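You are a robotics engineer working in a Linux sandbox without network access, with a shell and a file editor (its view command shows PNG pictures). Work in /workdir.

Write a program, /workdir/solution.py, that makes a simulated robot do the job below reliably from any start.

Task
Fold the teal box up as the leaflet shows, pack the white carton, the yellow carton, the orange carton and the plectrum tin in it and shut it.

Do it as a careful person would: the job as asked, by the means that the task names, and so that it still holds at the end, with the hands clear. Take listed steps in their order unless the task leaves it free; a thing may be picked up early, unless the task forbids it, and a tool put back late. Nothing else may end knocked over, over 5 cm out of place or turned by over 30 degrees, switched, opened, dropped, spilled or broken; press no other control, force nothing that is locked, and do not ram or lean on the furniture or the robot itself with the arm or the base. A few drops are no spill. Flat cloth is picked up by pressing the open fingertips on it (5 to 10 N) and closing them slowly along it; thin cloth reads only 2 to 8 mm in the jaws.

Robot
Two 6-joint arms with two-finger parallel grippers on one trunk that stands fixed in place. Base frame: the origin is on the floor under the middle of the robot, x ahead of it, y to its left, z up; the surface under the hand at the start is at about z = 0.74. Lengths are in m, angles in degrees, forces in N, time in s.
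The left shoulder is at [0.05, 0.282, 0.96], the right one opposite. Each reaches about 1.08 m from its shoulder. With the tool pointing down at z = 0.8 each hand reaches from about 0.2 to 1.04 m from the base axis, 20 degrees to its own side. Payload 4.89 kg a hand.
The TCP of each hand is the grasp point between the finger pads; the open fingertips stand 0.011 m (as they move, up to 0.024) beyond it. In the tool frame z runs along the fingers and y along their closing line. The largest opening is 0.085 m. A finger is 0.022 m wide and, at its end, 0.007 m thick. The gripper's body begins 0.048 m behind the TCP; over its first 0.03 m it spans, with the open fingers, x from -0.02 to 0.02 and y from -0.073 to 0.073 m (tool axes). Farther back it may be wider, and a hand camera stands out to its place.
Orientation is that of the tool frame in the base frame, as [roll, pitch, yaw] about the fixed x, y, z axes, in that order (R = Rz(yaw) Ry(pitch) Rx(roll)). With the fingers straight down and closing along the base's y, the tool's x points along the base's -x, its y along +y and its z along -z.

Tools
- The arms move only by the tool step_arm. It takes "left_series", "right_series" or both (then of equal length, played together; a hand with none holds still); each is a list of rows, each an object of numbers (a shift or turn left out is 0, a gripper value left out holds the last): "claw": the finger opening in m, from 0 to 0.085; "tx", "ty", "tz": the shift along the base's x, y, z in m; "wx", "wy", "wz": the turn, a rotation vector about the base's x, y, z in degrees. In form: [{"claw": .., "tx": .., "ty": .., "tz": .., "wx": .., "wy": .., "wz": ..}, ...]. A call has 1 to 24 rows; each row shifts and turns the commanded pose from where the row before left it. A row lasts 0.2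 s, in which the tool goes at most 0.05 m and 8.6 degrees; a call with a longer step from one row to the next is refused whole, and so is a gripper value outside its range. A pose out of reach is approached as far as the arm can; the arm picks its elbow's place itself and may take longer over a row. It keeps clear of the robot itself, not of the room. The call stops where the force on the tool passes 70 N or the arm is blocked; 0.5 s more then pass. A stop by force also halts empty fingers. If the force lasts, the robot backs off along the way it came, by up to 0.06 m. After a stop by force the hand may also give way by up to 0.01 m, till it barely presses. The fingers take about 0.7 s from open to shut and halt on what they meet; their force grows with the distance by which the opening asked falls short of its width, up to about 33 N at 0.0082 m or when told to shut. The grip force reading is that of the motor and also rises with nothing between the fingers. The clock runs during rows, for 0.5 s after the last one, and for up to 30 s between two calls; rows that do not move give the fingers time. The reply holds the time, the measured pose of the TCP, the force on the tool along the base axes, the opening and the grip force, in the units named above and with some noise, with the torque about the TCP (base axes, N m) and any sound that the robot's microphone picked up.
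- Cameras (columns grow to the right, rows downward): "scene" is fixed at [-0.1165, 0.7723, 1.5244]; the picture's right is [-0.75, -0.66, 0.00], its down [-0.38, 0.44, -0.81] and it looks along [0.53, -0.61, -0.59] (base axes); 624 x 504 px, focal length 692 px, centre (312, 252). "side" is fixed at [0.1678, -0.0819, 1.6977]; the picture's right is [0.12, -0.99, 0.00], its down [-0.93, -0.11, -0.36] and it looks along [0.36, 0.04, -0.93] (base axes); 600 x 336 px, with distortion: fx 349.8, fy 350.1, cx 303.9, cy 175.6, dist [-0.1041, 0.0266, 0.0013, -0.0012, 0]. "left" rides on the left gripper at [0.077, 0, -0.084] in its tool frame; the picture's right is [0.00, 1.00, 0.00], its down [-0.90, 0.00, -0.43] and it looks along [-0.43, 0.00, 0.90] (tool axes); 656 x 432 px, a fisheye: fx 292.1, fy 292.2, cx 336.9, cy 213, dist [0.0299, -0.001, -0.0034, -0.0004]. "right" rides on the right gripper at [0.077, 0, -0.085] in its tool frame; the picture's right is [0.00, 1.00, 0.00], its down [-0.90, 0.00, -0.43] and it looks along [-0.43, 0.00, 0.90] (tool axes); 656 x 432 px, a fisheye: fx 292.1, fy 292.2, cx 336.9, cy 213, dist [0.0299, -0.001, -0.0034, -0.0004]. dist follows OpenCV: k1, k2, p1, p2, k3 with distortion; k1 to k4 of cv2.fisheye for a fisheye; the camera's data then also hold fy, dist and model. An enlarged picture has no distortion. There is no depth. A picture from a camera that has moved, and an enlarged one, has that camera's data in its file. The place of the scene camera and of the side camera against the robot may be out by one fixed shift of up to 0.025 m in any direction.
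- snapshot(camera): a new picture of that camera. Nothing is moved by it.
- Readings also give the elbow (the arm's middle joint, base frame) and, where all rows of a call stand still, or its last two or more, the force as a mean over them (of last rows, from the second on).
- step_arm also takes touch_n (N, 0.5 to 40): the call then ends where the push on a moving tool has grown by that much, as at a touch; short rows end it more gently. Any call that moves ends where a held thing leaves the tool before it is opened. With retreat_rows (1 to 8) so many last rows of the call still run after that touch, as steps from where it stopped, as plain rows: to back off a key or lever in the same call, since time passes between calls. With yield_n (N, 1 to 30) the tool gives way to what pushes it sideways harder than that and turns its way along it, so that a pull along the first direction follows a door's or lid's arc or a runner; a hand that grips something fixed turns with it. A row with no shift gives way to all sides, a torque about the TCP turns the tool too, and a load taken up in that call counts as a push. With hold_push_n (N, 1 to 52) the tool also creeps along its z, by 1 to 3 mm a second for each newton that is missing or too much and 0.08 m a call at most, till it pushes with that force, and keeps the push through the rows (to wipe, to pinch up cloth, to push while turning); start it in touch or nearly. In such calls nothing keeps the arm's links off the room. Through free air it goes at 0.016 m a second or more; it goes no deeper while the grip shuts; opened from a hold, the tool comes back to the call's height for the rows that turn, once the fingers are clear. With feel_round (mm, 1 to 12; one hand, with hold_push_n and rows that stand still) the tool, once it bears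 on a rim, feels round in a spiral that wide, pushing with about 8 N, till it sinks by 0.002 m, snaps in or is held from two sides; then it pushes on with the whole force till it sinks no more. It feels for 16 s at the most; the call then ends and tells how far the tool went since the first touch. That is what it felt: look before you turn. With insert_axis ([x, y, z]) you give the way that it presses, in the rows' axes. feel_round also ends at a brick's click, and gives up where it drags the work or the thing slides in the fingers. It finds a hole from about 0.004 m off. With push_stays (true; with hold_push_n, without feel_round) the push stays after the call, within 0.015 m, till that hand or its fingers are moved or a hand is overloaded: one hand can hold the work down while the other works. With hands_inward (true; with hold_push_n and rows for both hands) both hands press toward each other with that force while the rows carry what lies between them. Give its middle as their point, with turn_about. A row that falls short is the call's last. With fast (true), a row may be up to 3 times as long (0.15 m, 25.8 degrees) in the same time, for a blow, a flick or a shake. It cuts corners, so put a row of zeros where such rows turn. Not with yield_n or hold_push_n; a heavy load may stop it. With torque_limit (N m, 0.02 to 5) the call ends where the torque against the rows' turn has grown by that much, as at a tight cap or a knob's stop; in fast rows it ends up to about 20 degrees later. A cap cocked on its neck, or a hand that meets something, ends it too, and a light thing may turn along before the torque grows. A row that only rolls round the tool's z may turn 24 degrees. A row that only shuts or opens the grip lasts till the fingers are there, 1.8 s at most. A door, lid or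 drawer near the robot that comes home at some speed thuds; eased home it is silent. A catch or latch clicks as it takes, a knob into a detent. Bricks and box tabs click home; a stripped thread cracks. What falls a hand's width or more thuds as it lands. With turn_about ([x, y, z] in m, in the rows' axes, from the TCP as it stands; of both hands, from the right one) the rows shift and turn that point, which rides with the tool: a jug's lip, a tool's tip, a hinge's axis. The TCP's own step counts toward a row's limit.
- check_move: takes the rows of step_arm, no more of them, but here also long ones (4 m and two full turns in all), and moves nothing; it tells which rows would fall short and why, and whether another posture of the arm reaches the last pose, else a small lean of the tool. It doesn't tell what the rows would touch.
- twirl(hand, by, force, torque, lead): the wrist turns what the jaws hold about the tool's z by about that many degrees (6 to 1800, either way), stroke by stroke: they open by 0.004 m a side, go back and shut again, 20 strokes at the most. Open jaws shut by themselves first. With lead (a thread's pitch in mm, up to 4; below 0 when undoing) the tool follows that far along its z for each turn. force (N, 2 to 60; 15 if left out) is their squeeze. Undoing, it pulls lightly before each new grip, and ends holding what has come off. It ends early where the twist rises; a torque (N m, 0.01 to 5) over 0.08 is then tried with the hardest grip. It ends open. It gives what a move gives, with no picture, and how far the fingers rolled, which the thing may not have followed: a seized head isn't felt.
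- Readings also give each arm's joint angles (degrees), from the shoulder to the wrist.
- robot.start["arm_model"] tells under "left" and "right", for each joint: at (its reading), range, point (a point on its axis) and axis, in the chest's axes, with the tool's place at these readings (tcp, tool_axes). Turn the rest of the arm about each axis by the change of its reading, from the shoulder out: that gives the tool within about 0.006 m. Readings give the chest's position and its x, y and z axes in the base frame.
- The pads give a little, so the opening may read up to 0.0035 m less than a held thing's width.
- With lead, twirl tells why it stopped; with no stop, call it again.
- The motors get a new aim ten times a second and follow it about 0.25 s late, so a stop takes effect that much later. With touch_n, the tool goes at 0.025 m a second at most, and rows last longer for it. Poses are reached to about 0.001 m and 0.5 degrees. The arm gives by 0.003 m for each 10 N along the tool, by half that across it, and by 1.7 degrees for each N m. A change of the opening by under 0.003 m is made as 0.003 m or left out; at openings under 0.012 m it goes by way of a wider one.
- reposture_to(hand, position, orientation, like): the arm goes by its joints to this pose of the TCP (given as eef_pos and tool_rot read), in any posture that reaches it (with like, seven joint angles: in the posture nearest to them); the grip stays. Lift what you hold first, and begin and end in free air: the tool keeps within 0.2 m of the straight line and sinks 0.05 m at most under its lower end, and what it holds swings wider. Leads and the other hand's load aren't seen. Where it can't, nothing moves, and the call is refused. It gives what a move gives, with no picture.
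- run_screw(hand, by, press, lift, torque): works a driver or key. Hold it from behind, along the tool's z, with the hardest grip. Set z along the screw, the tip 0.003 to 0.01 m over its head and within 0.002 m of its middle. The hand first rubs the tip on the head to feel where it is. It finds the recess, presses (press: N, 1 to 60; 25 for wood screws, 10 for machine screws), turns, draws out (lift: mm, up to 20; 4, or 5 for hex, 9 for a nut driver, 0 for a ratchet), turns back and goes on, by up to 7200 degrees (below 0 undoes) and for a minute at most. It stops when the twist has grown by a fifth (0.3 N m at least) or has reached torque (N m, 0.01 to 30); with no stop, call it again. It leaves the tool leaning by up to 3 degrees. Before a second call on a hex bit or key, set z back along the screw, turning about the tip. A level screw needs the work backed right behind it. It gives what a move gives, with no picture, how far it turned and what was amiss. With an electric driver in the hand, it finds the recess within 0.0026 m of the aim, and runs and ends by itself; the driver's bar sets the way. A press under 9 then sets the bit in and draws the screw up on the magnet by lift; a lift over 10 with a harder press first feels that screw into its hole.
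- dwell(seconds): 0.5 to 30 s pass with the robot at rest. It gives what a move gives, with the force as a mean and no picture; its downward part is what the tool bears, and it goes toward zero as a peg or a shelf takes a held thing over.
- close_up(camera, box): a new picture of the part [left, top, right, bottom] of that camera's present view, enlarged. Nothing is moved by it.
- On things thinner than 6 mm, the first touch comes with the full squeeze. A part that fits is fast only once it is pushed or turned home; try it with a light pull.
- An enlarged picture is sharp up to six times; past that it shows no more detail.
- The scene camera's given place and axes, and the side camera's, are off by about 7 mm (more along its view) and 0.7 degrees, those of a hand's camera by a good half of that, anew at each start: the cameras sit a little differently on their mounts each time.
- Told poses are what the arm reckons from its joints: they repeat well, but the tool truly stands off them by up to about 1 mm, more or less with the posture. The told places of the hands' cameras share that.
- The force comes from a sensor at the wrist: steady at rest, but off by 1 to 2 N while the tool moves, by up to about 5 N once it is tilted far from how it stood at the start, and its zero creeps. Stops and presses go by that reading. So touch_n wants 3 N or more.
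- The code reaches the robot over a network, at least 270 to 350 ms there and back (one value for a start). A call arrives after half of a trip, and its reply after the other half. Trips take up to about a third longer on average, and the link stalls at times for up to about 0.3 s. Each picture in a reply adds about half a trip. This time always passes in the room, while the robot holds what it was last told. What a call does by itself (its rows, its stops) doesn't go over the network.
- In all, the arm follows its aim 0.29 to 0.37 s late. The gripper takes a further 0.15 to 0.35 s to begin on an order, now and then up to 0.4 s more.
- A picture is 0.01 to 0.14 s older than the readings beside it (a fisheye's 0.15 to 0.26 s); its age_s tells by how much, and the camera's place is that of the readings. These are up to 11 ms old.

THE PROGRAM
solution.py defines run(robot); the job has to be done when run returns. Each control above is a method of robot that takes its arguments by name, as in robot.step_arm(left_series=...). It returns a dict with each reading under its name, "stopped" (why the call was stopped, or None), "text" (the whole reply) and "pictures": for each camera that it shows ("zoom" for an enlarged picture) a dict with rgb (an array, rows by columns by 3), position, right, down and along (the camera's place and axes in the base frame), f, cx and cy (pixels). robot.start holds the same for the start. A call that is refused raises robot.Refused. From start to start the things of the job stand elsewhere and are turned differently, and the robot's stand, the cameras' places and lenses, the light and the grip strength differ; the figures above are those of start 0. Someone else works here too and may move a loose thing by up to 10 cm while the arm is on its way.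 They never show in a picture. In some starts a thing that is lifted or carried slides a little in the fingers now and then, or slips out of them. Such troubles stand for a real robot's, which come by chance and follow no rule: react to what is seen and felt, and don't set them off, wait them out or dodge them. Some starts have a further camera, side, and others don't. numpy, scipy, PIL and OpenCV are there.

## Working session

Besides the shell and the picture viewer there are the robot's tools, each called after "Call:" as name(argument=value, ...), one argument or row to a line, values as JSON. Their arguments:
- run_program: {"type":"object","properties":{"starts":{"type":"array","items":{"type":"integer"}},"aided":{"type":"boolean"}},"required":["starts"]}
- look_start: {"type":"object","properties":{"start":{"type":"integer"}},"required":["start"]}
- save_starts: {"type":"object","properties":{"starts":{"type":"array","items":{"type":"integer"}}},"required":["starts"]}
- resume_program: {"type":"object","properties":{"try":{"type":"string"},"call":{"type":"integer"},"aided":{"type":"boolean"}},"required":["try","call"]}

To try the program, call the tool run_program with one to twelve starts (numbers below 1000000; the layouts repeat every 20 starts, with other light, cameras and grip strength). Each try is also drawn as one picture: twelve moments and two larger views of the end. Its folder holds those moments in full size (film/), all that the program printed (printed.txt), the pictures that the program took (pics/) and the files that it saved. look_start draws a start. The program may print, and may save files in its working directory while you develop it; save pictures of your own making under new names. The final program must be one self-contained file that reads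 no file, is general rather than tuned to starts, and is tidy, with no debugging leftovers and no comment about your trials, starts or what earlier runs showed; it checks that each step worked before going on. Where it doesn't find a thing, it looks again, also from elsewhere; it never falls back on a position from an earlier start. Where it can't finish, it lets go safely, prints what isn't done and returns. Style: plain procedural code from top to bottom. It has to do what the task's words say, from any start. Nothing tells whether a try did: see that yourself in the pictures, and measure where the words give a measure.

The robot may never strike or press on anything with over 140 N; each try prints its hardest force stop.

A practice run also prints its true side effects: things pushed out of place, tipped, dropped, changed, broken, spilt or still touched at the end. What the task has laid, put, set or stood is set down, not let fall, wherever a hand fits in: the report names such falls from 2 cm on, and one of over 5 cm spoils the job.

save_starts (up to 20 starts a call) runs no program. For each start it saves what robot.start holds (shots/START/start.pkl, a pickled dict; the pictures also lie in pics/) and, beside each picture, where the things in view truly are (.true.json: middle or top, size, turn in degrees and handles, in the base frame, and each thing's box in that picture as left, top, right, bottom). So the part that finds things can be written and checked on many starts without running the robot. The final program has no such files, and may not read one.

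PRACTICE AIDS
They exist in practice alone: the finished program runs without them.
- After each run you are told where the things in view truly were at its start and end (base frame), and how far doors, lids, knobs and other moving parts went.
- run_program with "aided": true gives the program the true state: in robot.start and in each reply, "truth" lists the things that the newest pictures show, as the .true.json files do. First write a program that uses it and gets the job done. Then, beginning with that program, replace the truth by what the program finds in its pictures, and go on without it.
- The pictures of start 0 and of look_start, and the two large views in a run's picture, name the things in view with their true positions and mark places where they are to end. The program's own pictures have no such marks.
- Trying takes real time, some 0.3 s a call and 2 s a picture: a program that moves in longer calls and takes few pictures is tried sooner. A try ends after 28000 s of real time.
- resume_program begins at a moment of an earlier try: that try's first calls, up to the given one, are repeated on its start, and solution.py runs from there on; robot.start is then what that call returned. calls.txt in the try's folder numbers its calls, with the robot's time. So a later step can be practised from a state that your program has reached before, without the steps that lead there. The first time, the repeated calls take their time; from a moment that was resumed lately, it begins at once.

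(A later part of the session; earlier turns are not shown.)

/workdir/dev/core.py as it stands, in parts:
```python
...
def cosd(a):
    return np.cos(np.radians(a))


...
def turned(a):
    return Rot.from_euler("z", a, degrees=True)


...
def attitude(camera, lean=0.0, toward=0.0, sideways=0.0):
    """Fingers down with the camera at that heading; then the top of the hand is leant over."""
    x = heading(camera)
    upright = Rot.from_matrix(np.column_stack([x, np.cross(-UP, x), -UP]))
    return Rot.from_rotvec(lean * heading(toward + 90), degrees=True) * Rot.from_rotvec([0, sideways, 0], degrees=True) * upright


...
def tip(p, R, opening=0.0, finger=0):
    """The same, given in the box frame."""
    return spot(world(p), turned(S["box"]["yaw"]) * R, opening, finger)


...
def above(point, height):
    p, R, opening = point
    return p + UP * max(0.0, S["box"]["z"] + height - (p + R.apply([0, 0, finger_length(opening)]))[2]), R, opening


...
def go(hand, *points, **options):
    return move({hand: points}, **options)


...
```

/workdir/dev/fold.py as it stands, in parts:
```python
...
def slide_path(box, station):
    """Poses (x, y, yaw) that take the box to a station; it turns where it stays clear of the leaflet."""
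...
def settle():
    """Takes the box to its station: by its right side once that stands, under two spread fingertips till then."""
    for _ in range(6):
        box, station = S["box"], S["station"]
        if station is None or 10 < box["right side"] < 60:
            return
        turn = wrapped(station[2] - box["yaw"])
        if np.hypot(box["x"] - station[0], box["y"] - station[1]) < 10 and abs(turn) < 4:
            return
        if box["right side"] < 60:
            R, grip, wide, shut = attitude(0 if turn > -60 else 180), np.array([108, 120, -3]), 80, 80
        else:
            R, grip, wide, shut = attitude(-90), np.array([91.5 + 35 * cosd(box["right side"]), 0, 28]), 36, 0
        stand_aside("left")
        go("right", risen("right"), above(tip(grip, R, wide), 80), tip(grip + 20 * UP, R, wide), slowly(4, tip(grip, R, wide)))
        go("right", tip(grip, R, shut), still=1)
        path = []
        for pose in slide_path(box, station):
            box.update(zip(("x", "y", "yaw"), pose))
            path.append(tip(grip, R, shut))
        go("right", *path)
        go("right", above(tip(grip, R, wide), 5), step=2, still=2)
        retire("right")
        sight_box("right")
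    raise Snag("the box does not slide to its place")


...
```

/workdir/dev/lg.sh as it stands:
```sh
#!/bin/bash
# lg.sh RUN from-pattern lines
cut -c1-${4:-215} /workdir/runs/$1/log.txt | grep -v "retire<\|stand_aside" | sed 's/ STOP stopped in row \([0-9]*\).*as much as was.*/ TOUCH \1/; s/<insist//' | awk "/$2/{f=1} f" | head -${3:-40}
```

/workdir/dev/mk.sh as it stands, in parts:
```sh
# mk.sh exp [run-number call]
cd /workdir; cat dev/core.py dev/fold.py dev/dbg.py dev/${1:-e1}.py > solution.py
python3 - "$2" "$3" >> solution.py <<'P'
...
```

Call:
run_program(
  starts=[5,10,12],
  aided=true,
)

```text
start 5: the program ran to its end; ended at 199 s after 90 calls; force stops 0; side effects: none; picture: runs/056_start5/film.png
truly, at the start (base frame, m): teal box middle [0.49, 0.043, 0.741], turned 97.0 degrees; white carton middle [0.367, 0.375, 0.75], turned -44.0 degrees; teal box inside top [0.488, 0.042, 0.743], turned 97.0 degrees; yellow carton middle [0.475, 0.318, 0.75], turned -32.0 degrees; orange carton middle [0.476, -0.152, 0.75], turned -92.0 degrees; plectrum tin middle [0.379, -0.2, 0.748], turned -135.0 degrees; teal box left side middle [0.505, -0.071, 0.741], turned to 0.0 degrees (shut 90.0, open 0.0); teal box left front ear middle [0.588, -0.06, 0.741], turned to -0.0 degrees (shut 90.0, open 0.0); teal box left back ear middle [0.424, -0.081, 0.741], turned to 0.0 degrees (shut 90.0, open 0.0); teal box right front ear middle [0.559, 0.166, 0.741], turned to -0.0 degrees (shut 90.0, open 0.0); teal box front wall middle [0.571, 0.053, 0.741], turned to -0.0 degrees (shut 90.0, open 0.0); teal box wall top middle [0.597, 0.056, 0.741], turned to -0.0 degrees (shut 90.0, open 0.0); box folding leaflet middle [0.847,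 0.067, 0.873], turned -94.0 degrees; teal box inner wall middle [0.622, 0.06, 0.741], turned to -0.0 degrees (shut 90.0, open 0.0); teal box back wall middle [0.409, 0.032, 0.741], turned to -0.0 degrees (shut 90.0, open 0.0); teal box left lid wing middle [0.344, -0.081, 0.741], turned to 0.0 degrees (shut 90.0, open 0.0)
truly, at the end (base frame, m): teal box middle [0.474, 0.025, 0.742], turned -93.0 degrees; white carton middle [0.367, 0.375, 0.75], turned -44.0 degrees; teal box inside top [0.475, 0.024, 0.743], turned -93.0 degrees; yellow carton middle [0.475, 0.318, 0.75], turned -32.0 degrees; orange carton middle [0.48, -0.26, 0.75], turned 0.0 degrees; plectrum tin middle [0.379, -0.2, 0.748], turned -135.0 degrees; teal box right front ear middle [0.391, -0.081, 0.764], turned to -41.5 degrees (shut 90.0, open 0.0); teal box right side middle [0.469, -0.066, 0.764], turned to 91.2 degrees (shut 90.0, open 0.0); teal box right back ear middle [0.543, -0.087, 0.764], turned to -41.5 degrees (shut 90.0, open 0.0); teal box left side middle [0.479, 0.139, 0.742], turned to 0.0 degrees (shut 90.0, open 0.0); teal box left front ear middle [0.395, 0.143, 0.742], turned to -0.0 degrees (shut 90.0, open 0.0); teal box left back ear middle [0.56, 0.134, 0.742], turned to 0.0 degrees (shut 90.0, open 0.0); teal box right lid wing middle [0.629, -0.087, 0.742], turned to 0.0 degrees (shut 90.0, open 0.0); teal box left lid wing middle [0.639, 0.12, 0.742], turned to 0.0 degrees (shut 90.0, open 0.0); teal box front wall middle [0.392, 0.029, 0.741], turned to 0.0 degrees (shut 90.0, open 0.0); teal box wall top middle [0.366, 0.03, 0.741], turned to 0.0 degrees (shut 90.0, open 0.0)
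truly, parts that move: teal box left side turns from 90 (shut) to 0 (open) degrees: 0 at the start, 0 to 0 on the way, 0 at the end; teal box left front ear turns from 90 (shut) to 0 (open) degrees: -0 at the start, -0 to -0 on the way, -0 at the end; teal box left back ear turns from 90 (shut) to 0 (open) degrees: 0 at the start, 0 to 0 on the way, 0 at the end; teal box right front ear turns from 90 (shut) to 0 (open) degrees: -0 at the start, -77.5 to -0 on the way, -41.5 at the end; teal box front wall turns from 90 (shut) to 0 (open) degrees: -0 at the start, -0 to -0 on the way, 0 at the end; teal box wall top turns from 90 (shut) to 0 (open) degrees: -0 at the start, -0 to -0 on the way, 0 at the end; teal box inner wall turns from 90 (shut) to 0 (open) degrees: -0 at the start, -0 to -0 on the way, -0 at the end; teal box back wall turns from 90 (shut) to 0 (open) degrees: -0 at the start, -0 to -0 on the way, 0 at the end
Trying again to move the orange carton aside: it slipped out of the fingers
The job is not done: stop

start 10: the program ran to its end; ended at 199 s after 91 calls; force stops 0; side effects: none; picture: runs/056_start10/film.png
truly, at the start (base frame, m): teal box middle [0.553, 0.073, 0.741], turned 67.0 degrees; white carton middle [0.467, 0.32, 0.75], turned 165.0 degrees; teal box inside top [0.551, 0.073, 0.743], turned 67.0 degrees; yellow carton middle [0.575, 0.36, 0.75], turned 86.0 degrees; orange carton middle [0.621, -0.203, 0.75], turned -120.0 degrees; plectrum tin middle [0.514, -0.147, 0.748], turned 48.0 degrees; teal box left front ear middle [0.586, -0.065, 0.741], turned to -0.0 degrees (shut 90.0, open 0.0); teal box left side middle [0.508, -0.032, 0.741], turned to 0.0 degrees (shut 90.0, open 0.0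); teal box right back ear middle [0.522, 0.209, 0.741], turned to 0.0 degrees (shut 90.0, open 0.0); teal box right side middle [0.597, 0.178, 0.741], turned to 0.0 degrees (shut 90.0, open 0.0); teal box inner wall middle [0.675, 0.021, 0.741], turned to -0.0 degrees (shut 90.0, open 0.0); teal box wall top middle [0.652, 0.031, 0.741], turned to -0.0 degrees (shut 90.0, open 0.0); teal box front wall middle [0.628, 0.041, 0.741], turned to -0.0 degrees (shut 90.0, open 0.0); teal box right lid wing middle [0.445, 0.231, 0.741], turned to 0.0 degrees (shut 90.0, open 0.0); teal box right front ear middle [0.675, 0.145, 0.741], turned to -0.0 degrees (shut 90.0, open 0.0); teal box left back ear middle [0.434, -0.001, 0.741], turned to 0.0 degrees (shut 90.0, open 0.0)
truly, at the end (base frame, m): teal box middle [0.521, -0.002, 0.742], turned -89.0 degrees; white carton middle [0.467, 0.32, 0.75], turned 165.0 degrees; teal box inside top [0.523, -0.002, 0.743], turned -89.0 degrees; yellow carton middle [0.575, 0.36, 0.75], turned 86.0 degrees; orange carton middle [0.635, -0.261, 0.75], turned -180.0 degrees; plectrum tin middle [0.475, -0.26, 0.748], turned 48.0 degrees; teal box right front ear middle [0.445, -0.113, 0.764], turned to -41.2 degrees (shut 90.0, open 0.0); teal box right side middle [0.522, -0.093, 0.764], turned to 91.0 degrees (shut 90.0, open 0.0); teal box left side middle [0.52, 0.112, 0.742], turned to 0.0 degrees (shut 90.0, open 0.0); teal box right back ear middle [0.597, -0.109, 0.764], turned to -41.3 degrees (shut 90.0, open 0.0); teal box left front ear middle [0.436, 0.111, 0.742], turned to 0.0 degrees (shut 90.0, open 0.0); teal box left back ear middle [0.601, 0.113, 0.742], turned to 0.0 degrees (shut 90.0, open 0.0); teal box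 left lid wing middle [0.681, 0.103, 0.742], turned to 0.0 degrees (shut 90.0, open 0.0); teal box right lid wing middle [0.683, -0.104, 0.742], turned to 0.0 degrees (shut 90.0, open 0.0); teal box front wall middle [0.439, -0.003, 0.741], turned to -0.0 degrees (shut 90.0, open 0.0); teal box wall top middle [0.414, -0.004, 0.742], turned to 0.0 degrees (shut 90.0, open 0.0)
truly, parts that move: teal box left front ear turns from 90 (shut) to 0 (open) degrees: -0 at the start, -0 to -0 on the way, 0 at the end; teal box left side turns from 90 (shut) to 0 (open) degrees: 0 at the start, 0 to 0 on the way, 0 at the end; teal box right back ear turns from 90 (shut) to 0 (open) degrees: 0 at the start, -77.3 to 0 on the way, -41.3 at the end; teal box right side turns from 90 (shut) to 0 (open) degrees: 0 at the start, 0 to 160.4 on the way, 91 at the end; teal box inner wall turns from 90 (shut) to 0 (open) degrees: -0 at the start, -0 to -0 on the way, -0 at the end; teal box wall top turns from 90 (shut) to 0 (open) degrees: -0 at the start, -0 to -0 on the way, 0 at the end; teal box front wall turns from 90 (shut) to 0 (open) degrees: -0 at the start, -0 to -0 on the way, -0 at the end; teal box right lid wing turns from 90 (shut) to 0 (open) degrees: 0 at the start, 0 to 0 on the way, 0 at the end
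The job is not done: stop

start 12: the program ran to its end; ended at 149 s after 61 calls; force stops 0; side effects: none; picture: runs/056_start12/film.png
truly, at the start (base frame, m): teal box middle [0.5, 0.073, 0.741], turned 114.0 degrees; white carton middle [0.365, 0.378, 0.75], turned 8.0 degrees; teal box inside top [0.498, 0.073, 0.743], turned 114.0 degrees; yellow carton middle [0.54, 0.397, 0.75], turned -167.0 degrees; orange carton middle [0.517, -0.224, 0.75], turned -19.0 degrees; plectrum tin middle [0.39, -0.176, 0.748], turned -100.0 degrees; teal box right front ear middle [0.529, 0.212, 0.741], turned to -0.0 degrees (shut 90.0, open 0.0); teal box right side middle [0.452, 0.177, 0.741], turned to 0.0 degrees (shut 90.0, open 0.0); teal box inner wall middle [0.621, 0.128, 0.741], turned to -0.0 degrees (shut 90.0, open 0.0); teal box wall top middle [0.598, 0.118, 0.741], turned to -0.0 degrees (shut 90.0, open 0.0); teal box front wall middle [0.574, 0.107, 0.741], turned to -0.0 degrees (shut 90.0, open 0.0); teal box left side middle [0.547, -0.031, 0.741], turned to 0.0 degrees (shut 90.0, open 0.0); teal box left back ear middle [0.473, -0.064, 0.741], turned to 0.0 degrees (shut 90.0, open 0.0); teal box left front ear middle [0.624, 0.004, 0.741], turned to -0.0 degrees (shut 90.0, open 0.0); teal box right back ear middle [0.379, 0.143, 0.741], turned to 0.0 degrees (shut 90.0, open 0.0); teal box left lid wing middle [0.396, -0.087, 0.741], turned to 0.0 degrees (shut 90.0, open 0.0)
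truly, at the end (base frame, m): teal box middle [0.486, 0.055, 0.742], turned -92.0 degrees; white carton middle [0.365, 0.378, 0.75], turned 8.0 degrees; teal box inside top [0.488, 0.055, 0.743], turned -92.0 degrees; yellow carton middle [0.54, 0.397, 0.75], turned -167.0 degrees; orange carton middle [0.517, -0.224, 0.75], turned -19.0 degrees; plectrum tin middle [0.39, -0.176, 0.748], turned -100.0 degrees; teal box right front ear middle [0.405, -0.052, 0.765], turned to -41.7 degrees (shut 90.0, open 0.0); teal box right side middle [0.482, -0.036, 0.764], turned to 91.7 degrees (shut 90.0, open 0.0); teal box right back ear middle [0.556, -0.056, 0.764], turned to -41.8 degrees (shut 90.0, open 0.0); teal box left side middle [0.49, 0.169, 0.742], turned to 0.0 degrees (shut 90.0, open 0.0); teal box left front ear middle [0.406, 0.172, 0.742], turned to -0.0 degrees (shut 90.0, open 0.0); teal box left back ear middle [0.572, 0.165, 0.742], turned to 0.0 degrees (shut 90.0, open 0.0); teal box right lid wing middle [0.643, -0.055, 0.742], turned to -0.0 degrees (shut 90.0, open 0.0); teal box left lid wing middle [0.651, 0.152, 0.742], turned to 0.0 degrees (shut 90.0, open 0.0); teal box front wall middle [0.404, 0.058, 0.742], turned to 0.0 degrees (shut 90.0, open 0.0); teal box wall top middle [0.378, 0.059, 0.742], turned to 0.0 degrees (shut 90.0, open 0.0)
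truly, parts that move: teal box right front ear turns from 90 (shut) to 0 (open) degrees: -0 at the start, -77.5 to -0 on the way, -41.7 at the end; teal box right side turns from 90 (shut) to 0 (open) degrees: 0 at the start, 0 to 160.5 on the way, 91.7 at the end; teal box inner wall turns from 90 (shut) to 0 (open) degrees: -0 at the start, -0 to -0 on the way, -0 at the end; teal box wall top turns from 90 (shut) to 0 (open) degrees: -0 at the start, -0 to -0 on the way, 0 at the end; teal box front wall turns from 90 (shut) to 0 (open) degrees: -0 at the start, -0 to -0 on the way, 0 at the end; teal box left side turns from 90 (shut) to 0 (open) degrees: 0 at the start, 0 to 0 on the way, 0 at the end; teal box left back ear turns from 90 (shut) to 0 (open) degrees: 0 at the start, 0 to 0 on the way, 0 at the end; teal box left front ear turns from 90 (shut) to 0 (open) degrees: -0 at the start, -0 to -0 on the way, -0 at the end
The job is not done: stop
```

```bash
cd /workdir; for s in 5 10 12; do dev/lg.sh 056_start$s "==" 100 170| grep "BOX\|PRINT\|==\|^z\|settle.*F \[.*1[0-9]\.[0-9]\]"; done
```

```text
== 1 find the blank and the things to pack
z 739.9 table {'edge': np.float64(235.99999999999994), 'leaflet': np.float64(744.0)} fix {'left': array([-2.1,  0.6,  5.4, -0.1, -0.2, -0.3]), 'right': array([ -2.3,   0.
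== 2 move the orange carton aside
PRINT Trying again to move the orange carton aside: it slipped out of the fingers
== 3 fold the right side
#48 t=96.0 settle<hold r [108.1 119.9   3. ] err [ 0.1 -0.1  4.9] F [-2.8  1.4 11.6] o 82.8 g 5 
#49 t=97.3 settle<hold r [108.1 119.8   3. ] err [ 0.1 -0.2  4.9] F [-2.7  1.3 11.4] o 82.8 g 5 
#53 t=115.5 settle<hold r [107.3 118.    2.6] err [-0.7 -1.8  3.8] F [-0.3 -6.5 12.4] o 84.4 g 9 
#57 BOX settle<hold [ 504.4   54.6 -123.3] moved [  35.4   34.6 -393.3] err [-0.6 -0.4 -0.3] 
#59 t=127.1 settle<hold r [107.8 120.4   2.9] err [-0.2  0.4  4.8] F [ 2.8 -0.3 12.2] o 82.8 g 6 
#60 t=128.5 settle<hold r [107.8 120.5   2.9] err [-0.2  0.5  4.8] F [ 2.7 -0.2 12.3] o 82.8 g 6 
#61 t=132.7 settle<hold r [108.4 119.5   2.8] err [ 0.4 -0.4  4.5] F [ 2.9 -4.9 13.1] o 83.3 g 8 
#65 BOX settle<hold [479.7  31.7 -98.8] moved [10.7 11.7 -8.8] err [-0.3 -0.3  0.2] 
#67 t=144.1 settle<hold r [107.8 120.7   2.9] err [-0.3  0.8  5. ] F [ 1.7 -0.8 11.3] o 82.3 g 5 
#68 t=145.5 settle<hold r [107.8 120.7   2.9] err [-0.3  0.8  5. ] F [ 1.6 -0.8 11.3] o 82.3 g 5 
#69 t=147.3 settle<hold r [107.2 119.4   3. ] err [-0.8 -0.5  4.7] F [-0.3 -3.9 11.3] o 83.3 g 6 
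#73 BOX settle<hold [473.   23.9 -92.8] moved [ 4.   3.9 -2.8] err [-0.  -1.1  0.2] 
#77 BOX hold<fold_side [473.   24.1 -92.8] moved [-0.   0.2  0. ] err [-0.   0.1  0.2] 
#87 BOX confirm<fold_side [473.4  25.  -92.8] moved [ 0.4  0.9 -0. ] err [-0.6 -0.   0.2] RS=91 RFE=-41 RBE=-42
PRINT The job is not done: stop
== 1 find the blank and the things to pack
z 740.0 table {'edge': np.float64(335.99999999999994), 'leaflet': np.float64(868.0)} fix {'left': array([-1.7,  2.5,  2.8,  0.3, -0.5, -0.2]), 'right': array([-0. ,  2.4,
== 2 move the orange carton aside
== 3 move the plectrum tin aside
== 4 fold the right side
#49 t=95.6 settle<hold r [108.3 120.    2.9] err [ 0.3 -0.   5. ] F [-4.4  0.5 12.7] o 82.3 g 6 
#50 t=96.9 settle<hold r [108.3 120.    2.9] err [ 0.3 -0.   5. ] F [-4.5  0.4 12.5] o 82.3 g 6 
#58 BOX settle<hold [563.6 -35.3 -64.2] moved [ 43.6 -35.3  25.8] err [-0.4  0.7 -0.2] 
#60 t=129.9 settle<hold r [107.8 120.8   3. ] err [-0.3  0.8  5.3] F [-0.2 -1.3 10.7] o 81.9 g 4 
#61 t=131.2 settle<hold r [107.8 120.8   2.9] err [-0.3  0.8  5.2] F [-0.  -1.2 10.7] o 81.9 g 5 
#66 BOX settle<hold [525.5  -9.4 -85.7] moved [ 5.5 -9.4  4.3] err [-0.5 -0.4  0.3] 
#68 t=145.2 settle<hold r [107.5 121.3   2.9] err [-0.5  1.3  5.2] F [ 1.2 -0.6 11.4] o 81.9 g 5 
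#69 t=146.6 settle<hold r [107.5 120.9   3. ] err [-0.5  0.9  5.3] F [ 0.7  0.2 10.9] o 81.9 g 5 
#74 BOX settle<hold [520.7  -2.1 -89.2] moved [ 0.7 -2.1  0.8] err [-0.3 -0.1 -0.2] 
#78 BOX hold<fold_side [520.9  -2.1 -89.2] moved [ 0.2 -0.   0. ] err [-0.1 -0.1 -0.2] 
#88 BOX confirm<fold_side [521.1  -1.1 -89.4] moved [ 0.2  1.  -0.2] err [ 0.1  0.9 -0.4] RS=91 RFE=-41 RBE=-41
PRINT The job is not done: stop
== 1 find the blank and the things to pack
z 739.8 table {'edge': np.float64(235.99999999999994), 'leaflet': np.float64(756.0)} fix {'left': array([-0. ,  0.7,  7.6, -0. , -0.1,  0.1]), 'right': array([ 2.5,  3.9,
== 2 fold the right side
#20 t=44.4 settle<hold r [107.8 119.1   2.8] err [-0.2 -0.9  5.1] F [-2.2  1.1 12.3] o 81.9 g 6 
#21 t=45.8 settle<hold r [107.8 119.2   2.8] err [-0.2 -0.9  5.1] F [-2.2  1.1 12.3] o 81.9 g 5 
#24 t=61.7 settle<hold r [107.6 118.6   2.8] err [-0.4 -1.3  5.1] F [-0.7 -5.3 12.9] o 81.9 g 8 
#28 BOX settle<hold [ 511.    81.6 -121.1] moved [  30.    31.6 -391.1] err [-1.  -0.4 -0.1] 
#30 t=73.6 settle<hold r [108.1 120.9   3. ] err [0.1 0.9 5.5] F [ 2.6  0.  12.4] o 81.3 g 6 
#31 t=75.0 settle<hold r [108.  120.9   3.1] err [0.  1.  5.5] F [ 2.8  0.1 12.6] o 81.7 g 6 
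#32 t=78.8 settle<hold r [108.4 119.6   2.6] err [ 0.4 -0.2  5. ] F [ 1.5 -3.2 11.6] o 81.7 g 6 
#36 BOX settle<hold [491.2  62.3 -99.2] moved [10.2 12.3 -9.2] err [-0.8 -0.7 -0.2] 
#38 t=90.9 settle<hold r [107.9 120.5   2.9] err [-0.1  0.6  5.2] F [ 1.6 -2.5 11.7] o 81.9 g 6 
#39 t=92.4 settle<hold r [107.9 120.5   2.9] err [-0.1  0.6  5.2] F [ 1.6 -2.5 11.8] o 81.9 g 7 
#40 t=94.4 settle<hold r [108.  119.2   2.9] err [ 0.  -0.7  5.2] F [ 1.2 -4.1 12.7] o 81.9 g 6 
#44 BOX settle<hold [484.9  53.7 -92.2] moved [ 3.9  3.7 -2.2] err [-1.1 -1.3 -0.2] 
#48 BOX hold<fold_side [484.8  53.8 -92.3] moved [-0.1  0.  -0. ] err [-1.2 -1.2 -0.3] 
#58 BOX confirm<fold_side [485.1  54.6 -92.2] moved [0.3 0.8 0. ] err [-0.9 -0.4 -0.2] RS=92 RFE=-41 RBE=-42
PRINT The job is not done: stop
```

```bash
cd /workdir; python3 - <<'E'
s=open('dev/fold.py').read()
s=s.replace('''            R, grip, wide, shut = attitude(0 if turn > -60 else 180), np.array([108, 120, -3]), 80, 80
''','''            R, grip, wide, shut, creep = attitude(0 if turn > -60 else 180), np.array([108, 120, -3]), 80, 80, 0.2
''').replace('''            R, grip, wide, shut = attitude(-90), np.array([91.5 + 35 * cosd(box["right side"]), 0, 28]), 36, 0
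''','''            R, grip, wide, shut, creep = attitude(-90), np.array([91.5 + 35 * cosd(box["right side"]), 0, 28]), 36, 0, 0
''').replace('''        path = []
        for pose in slide_path(box, station):
            box.update(zip(("x", "y", "yaw"), pose))
            path.append(tip(grip, R, shut))
        go("right", *path)
        go("right", above(tip(grip, R, wide), 5), step=2, still=2)
''','''        path, first = [], box["yaw"]
        for pose in slide_path(box, station):
            box.update(zip(("x", "y", "yaw"), pose))
            path.append(tip(grip, turned(creep * (box["yaw"] - first)) * R, shut))
        go("right", *path)
        go("right", above(path[-1][:2] + (wide,), 5), step=2, still=2)
''')
open('dev/fold.py','w').write(s)
E
grep BOX runs/054_start1/log.txt | cut -d' ' -f1,3 | tr '\n' ' '; python3 dev/vw.py 054_start1 $(grep "BOX confirm\|BOX roll" runs/054_start1/log.txt | cut -d' ' -f1 | tr -d '#') plain c=4 w=490
```

```text
#26 settle<hold #34 settle<hold #38 hold<fold_side #48 confirm<fold_side #53 hold<fold_side #63 confirm<fold_side #68 hold<fold_ear #76 confirm<fold_ear #80 hold<fold_ear #88 confirm<fold_ear #92 hold<start_roll #101 confirm<start_roll #105 hold<raise_front #111 confirm<raise_front #113 hold<roll_front #134 roll_front<insist #141 settle<hold #145 hold<fold_ear #153 confirm<fold_ear #157 hold<fold_ear #165 confirm<fold_ear #169 hold<fold_wing #178 confirm<fold_wing #180 hold<fold_flap #189 confirm<fold_flap #194 hold<fold_wing #204 confirm<fold_wing #209 hold<raise_back #218 confirm<raise_back #221 pack<insist #234 pack<insist #251 pack<insist #268 pack<insist #285 close_ranks<insist #291 close_ranks<insist #294 pack<insist #309 shut_lid<insist #312 shut_lid<insist #324 confirm<shut_lid 
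```

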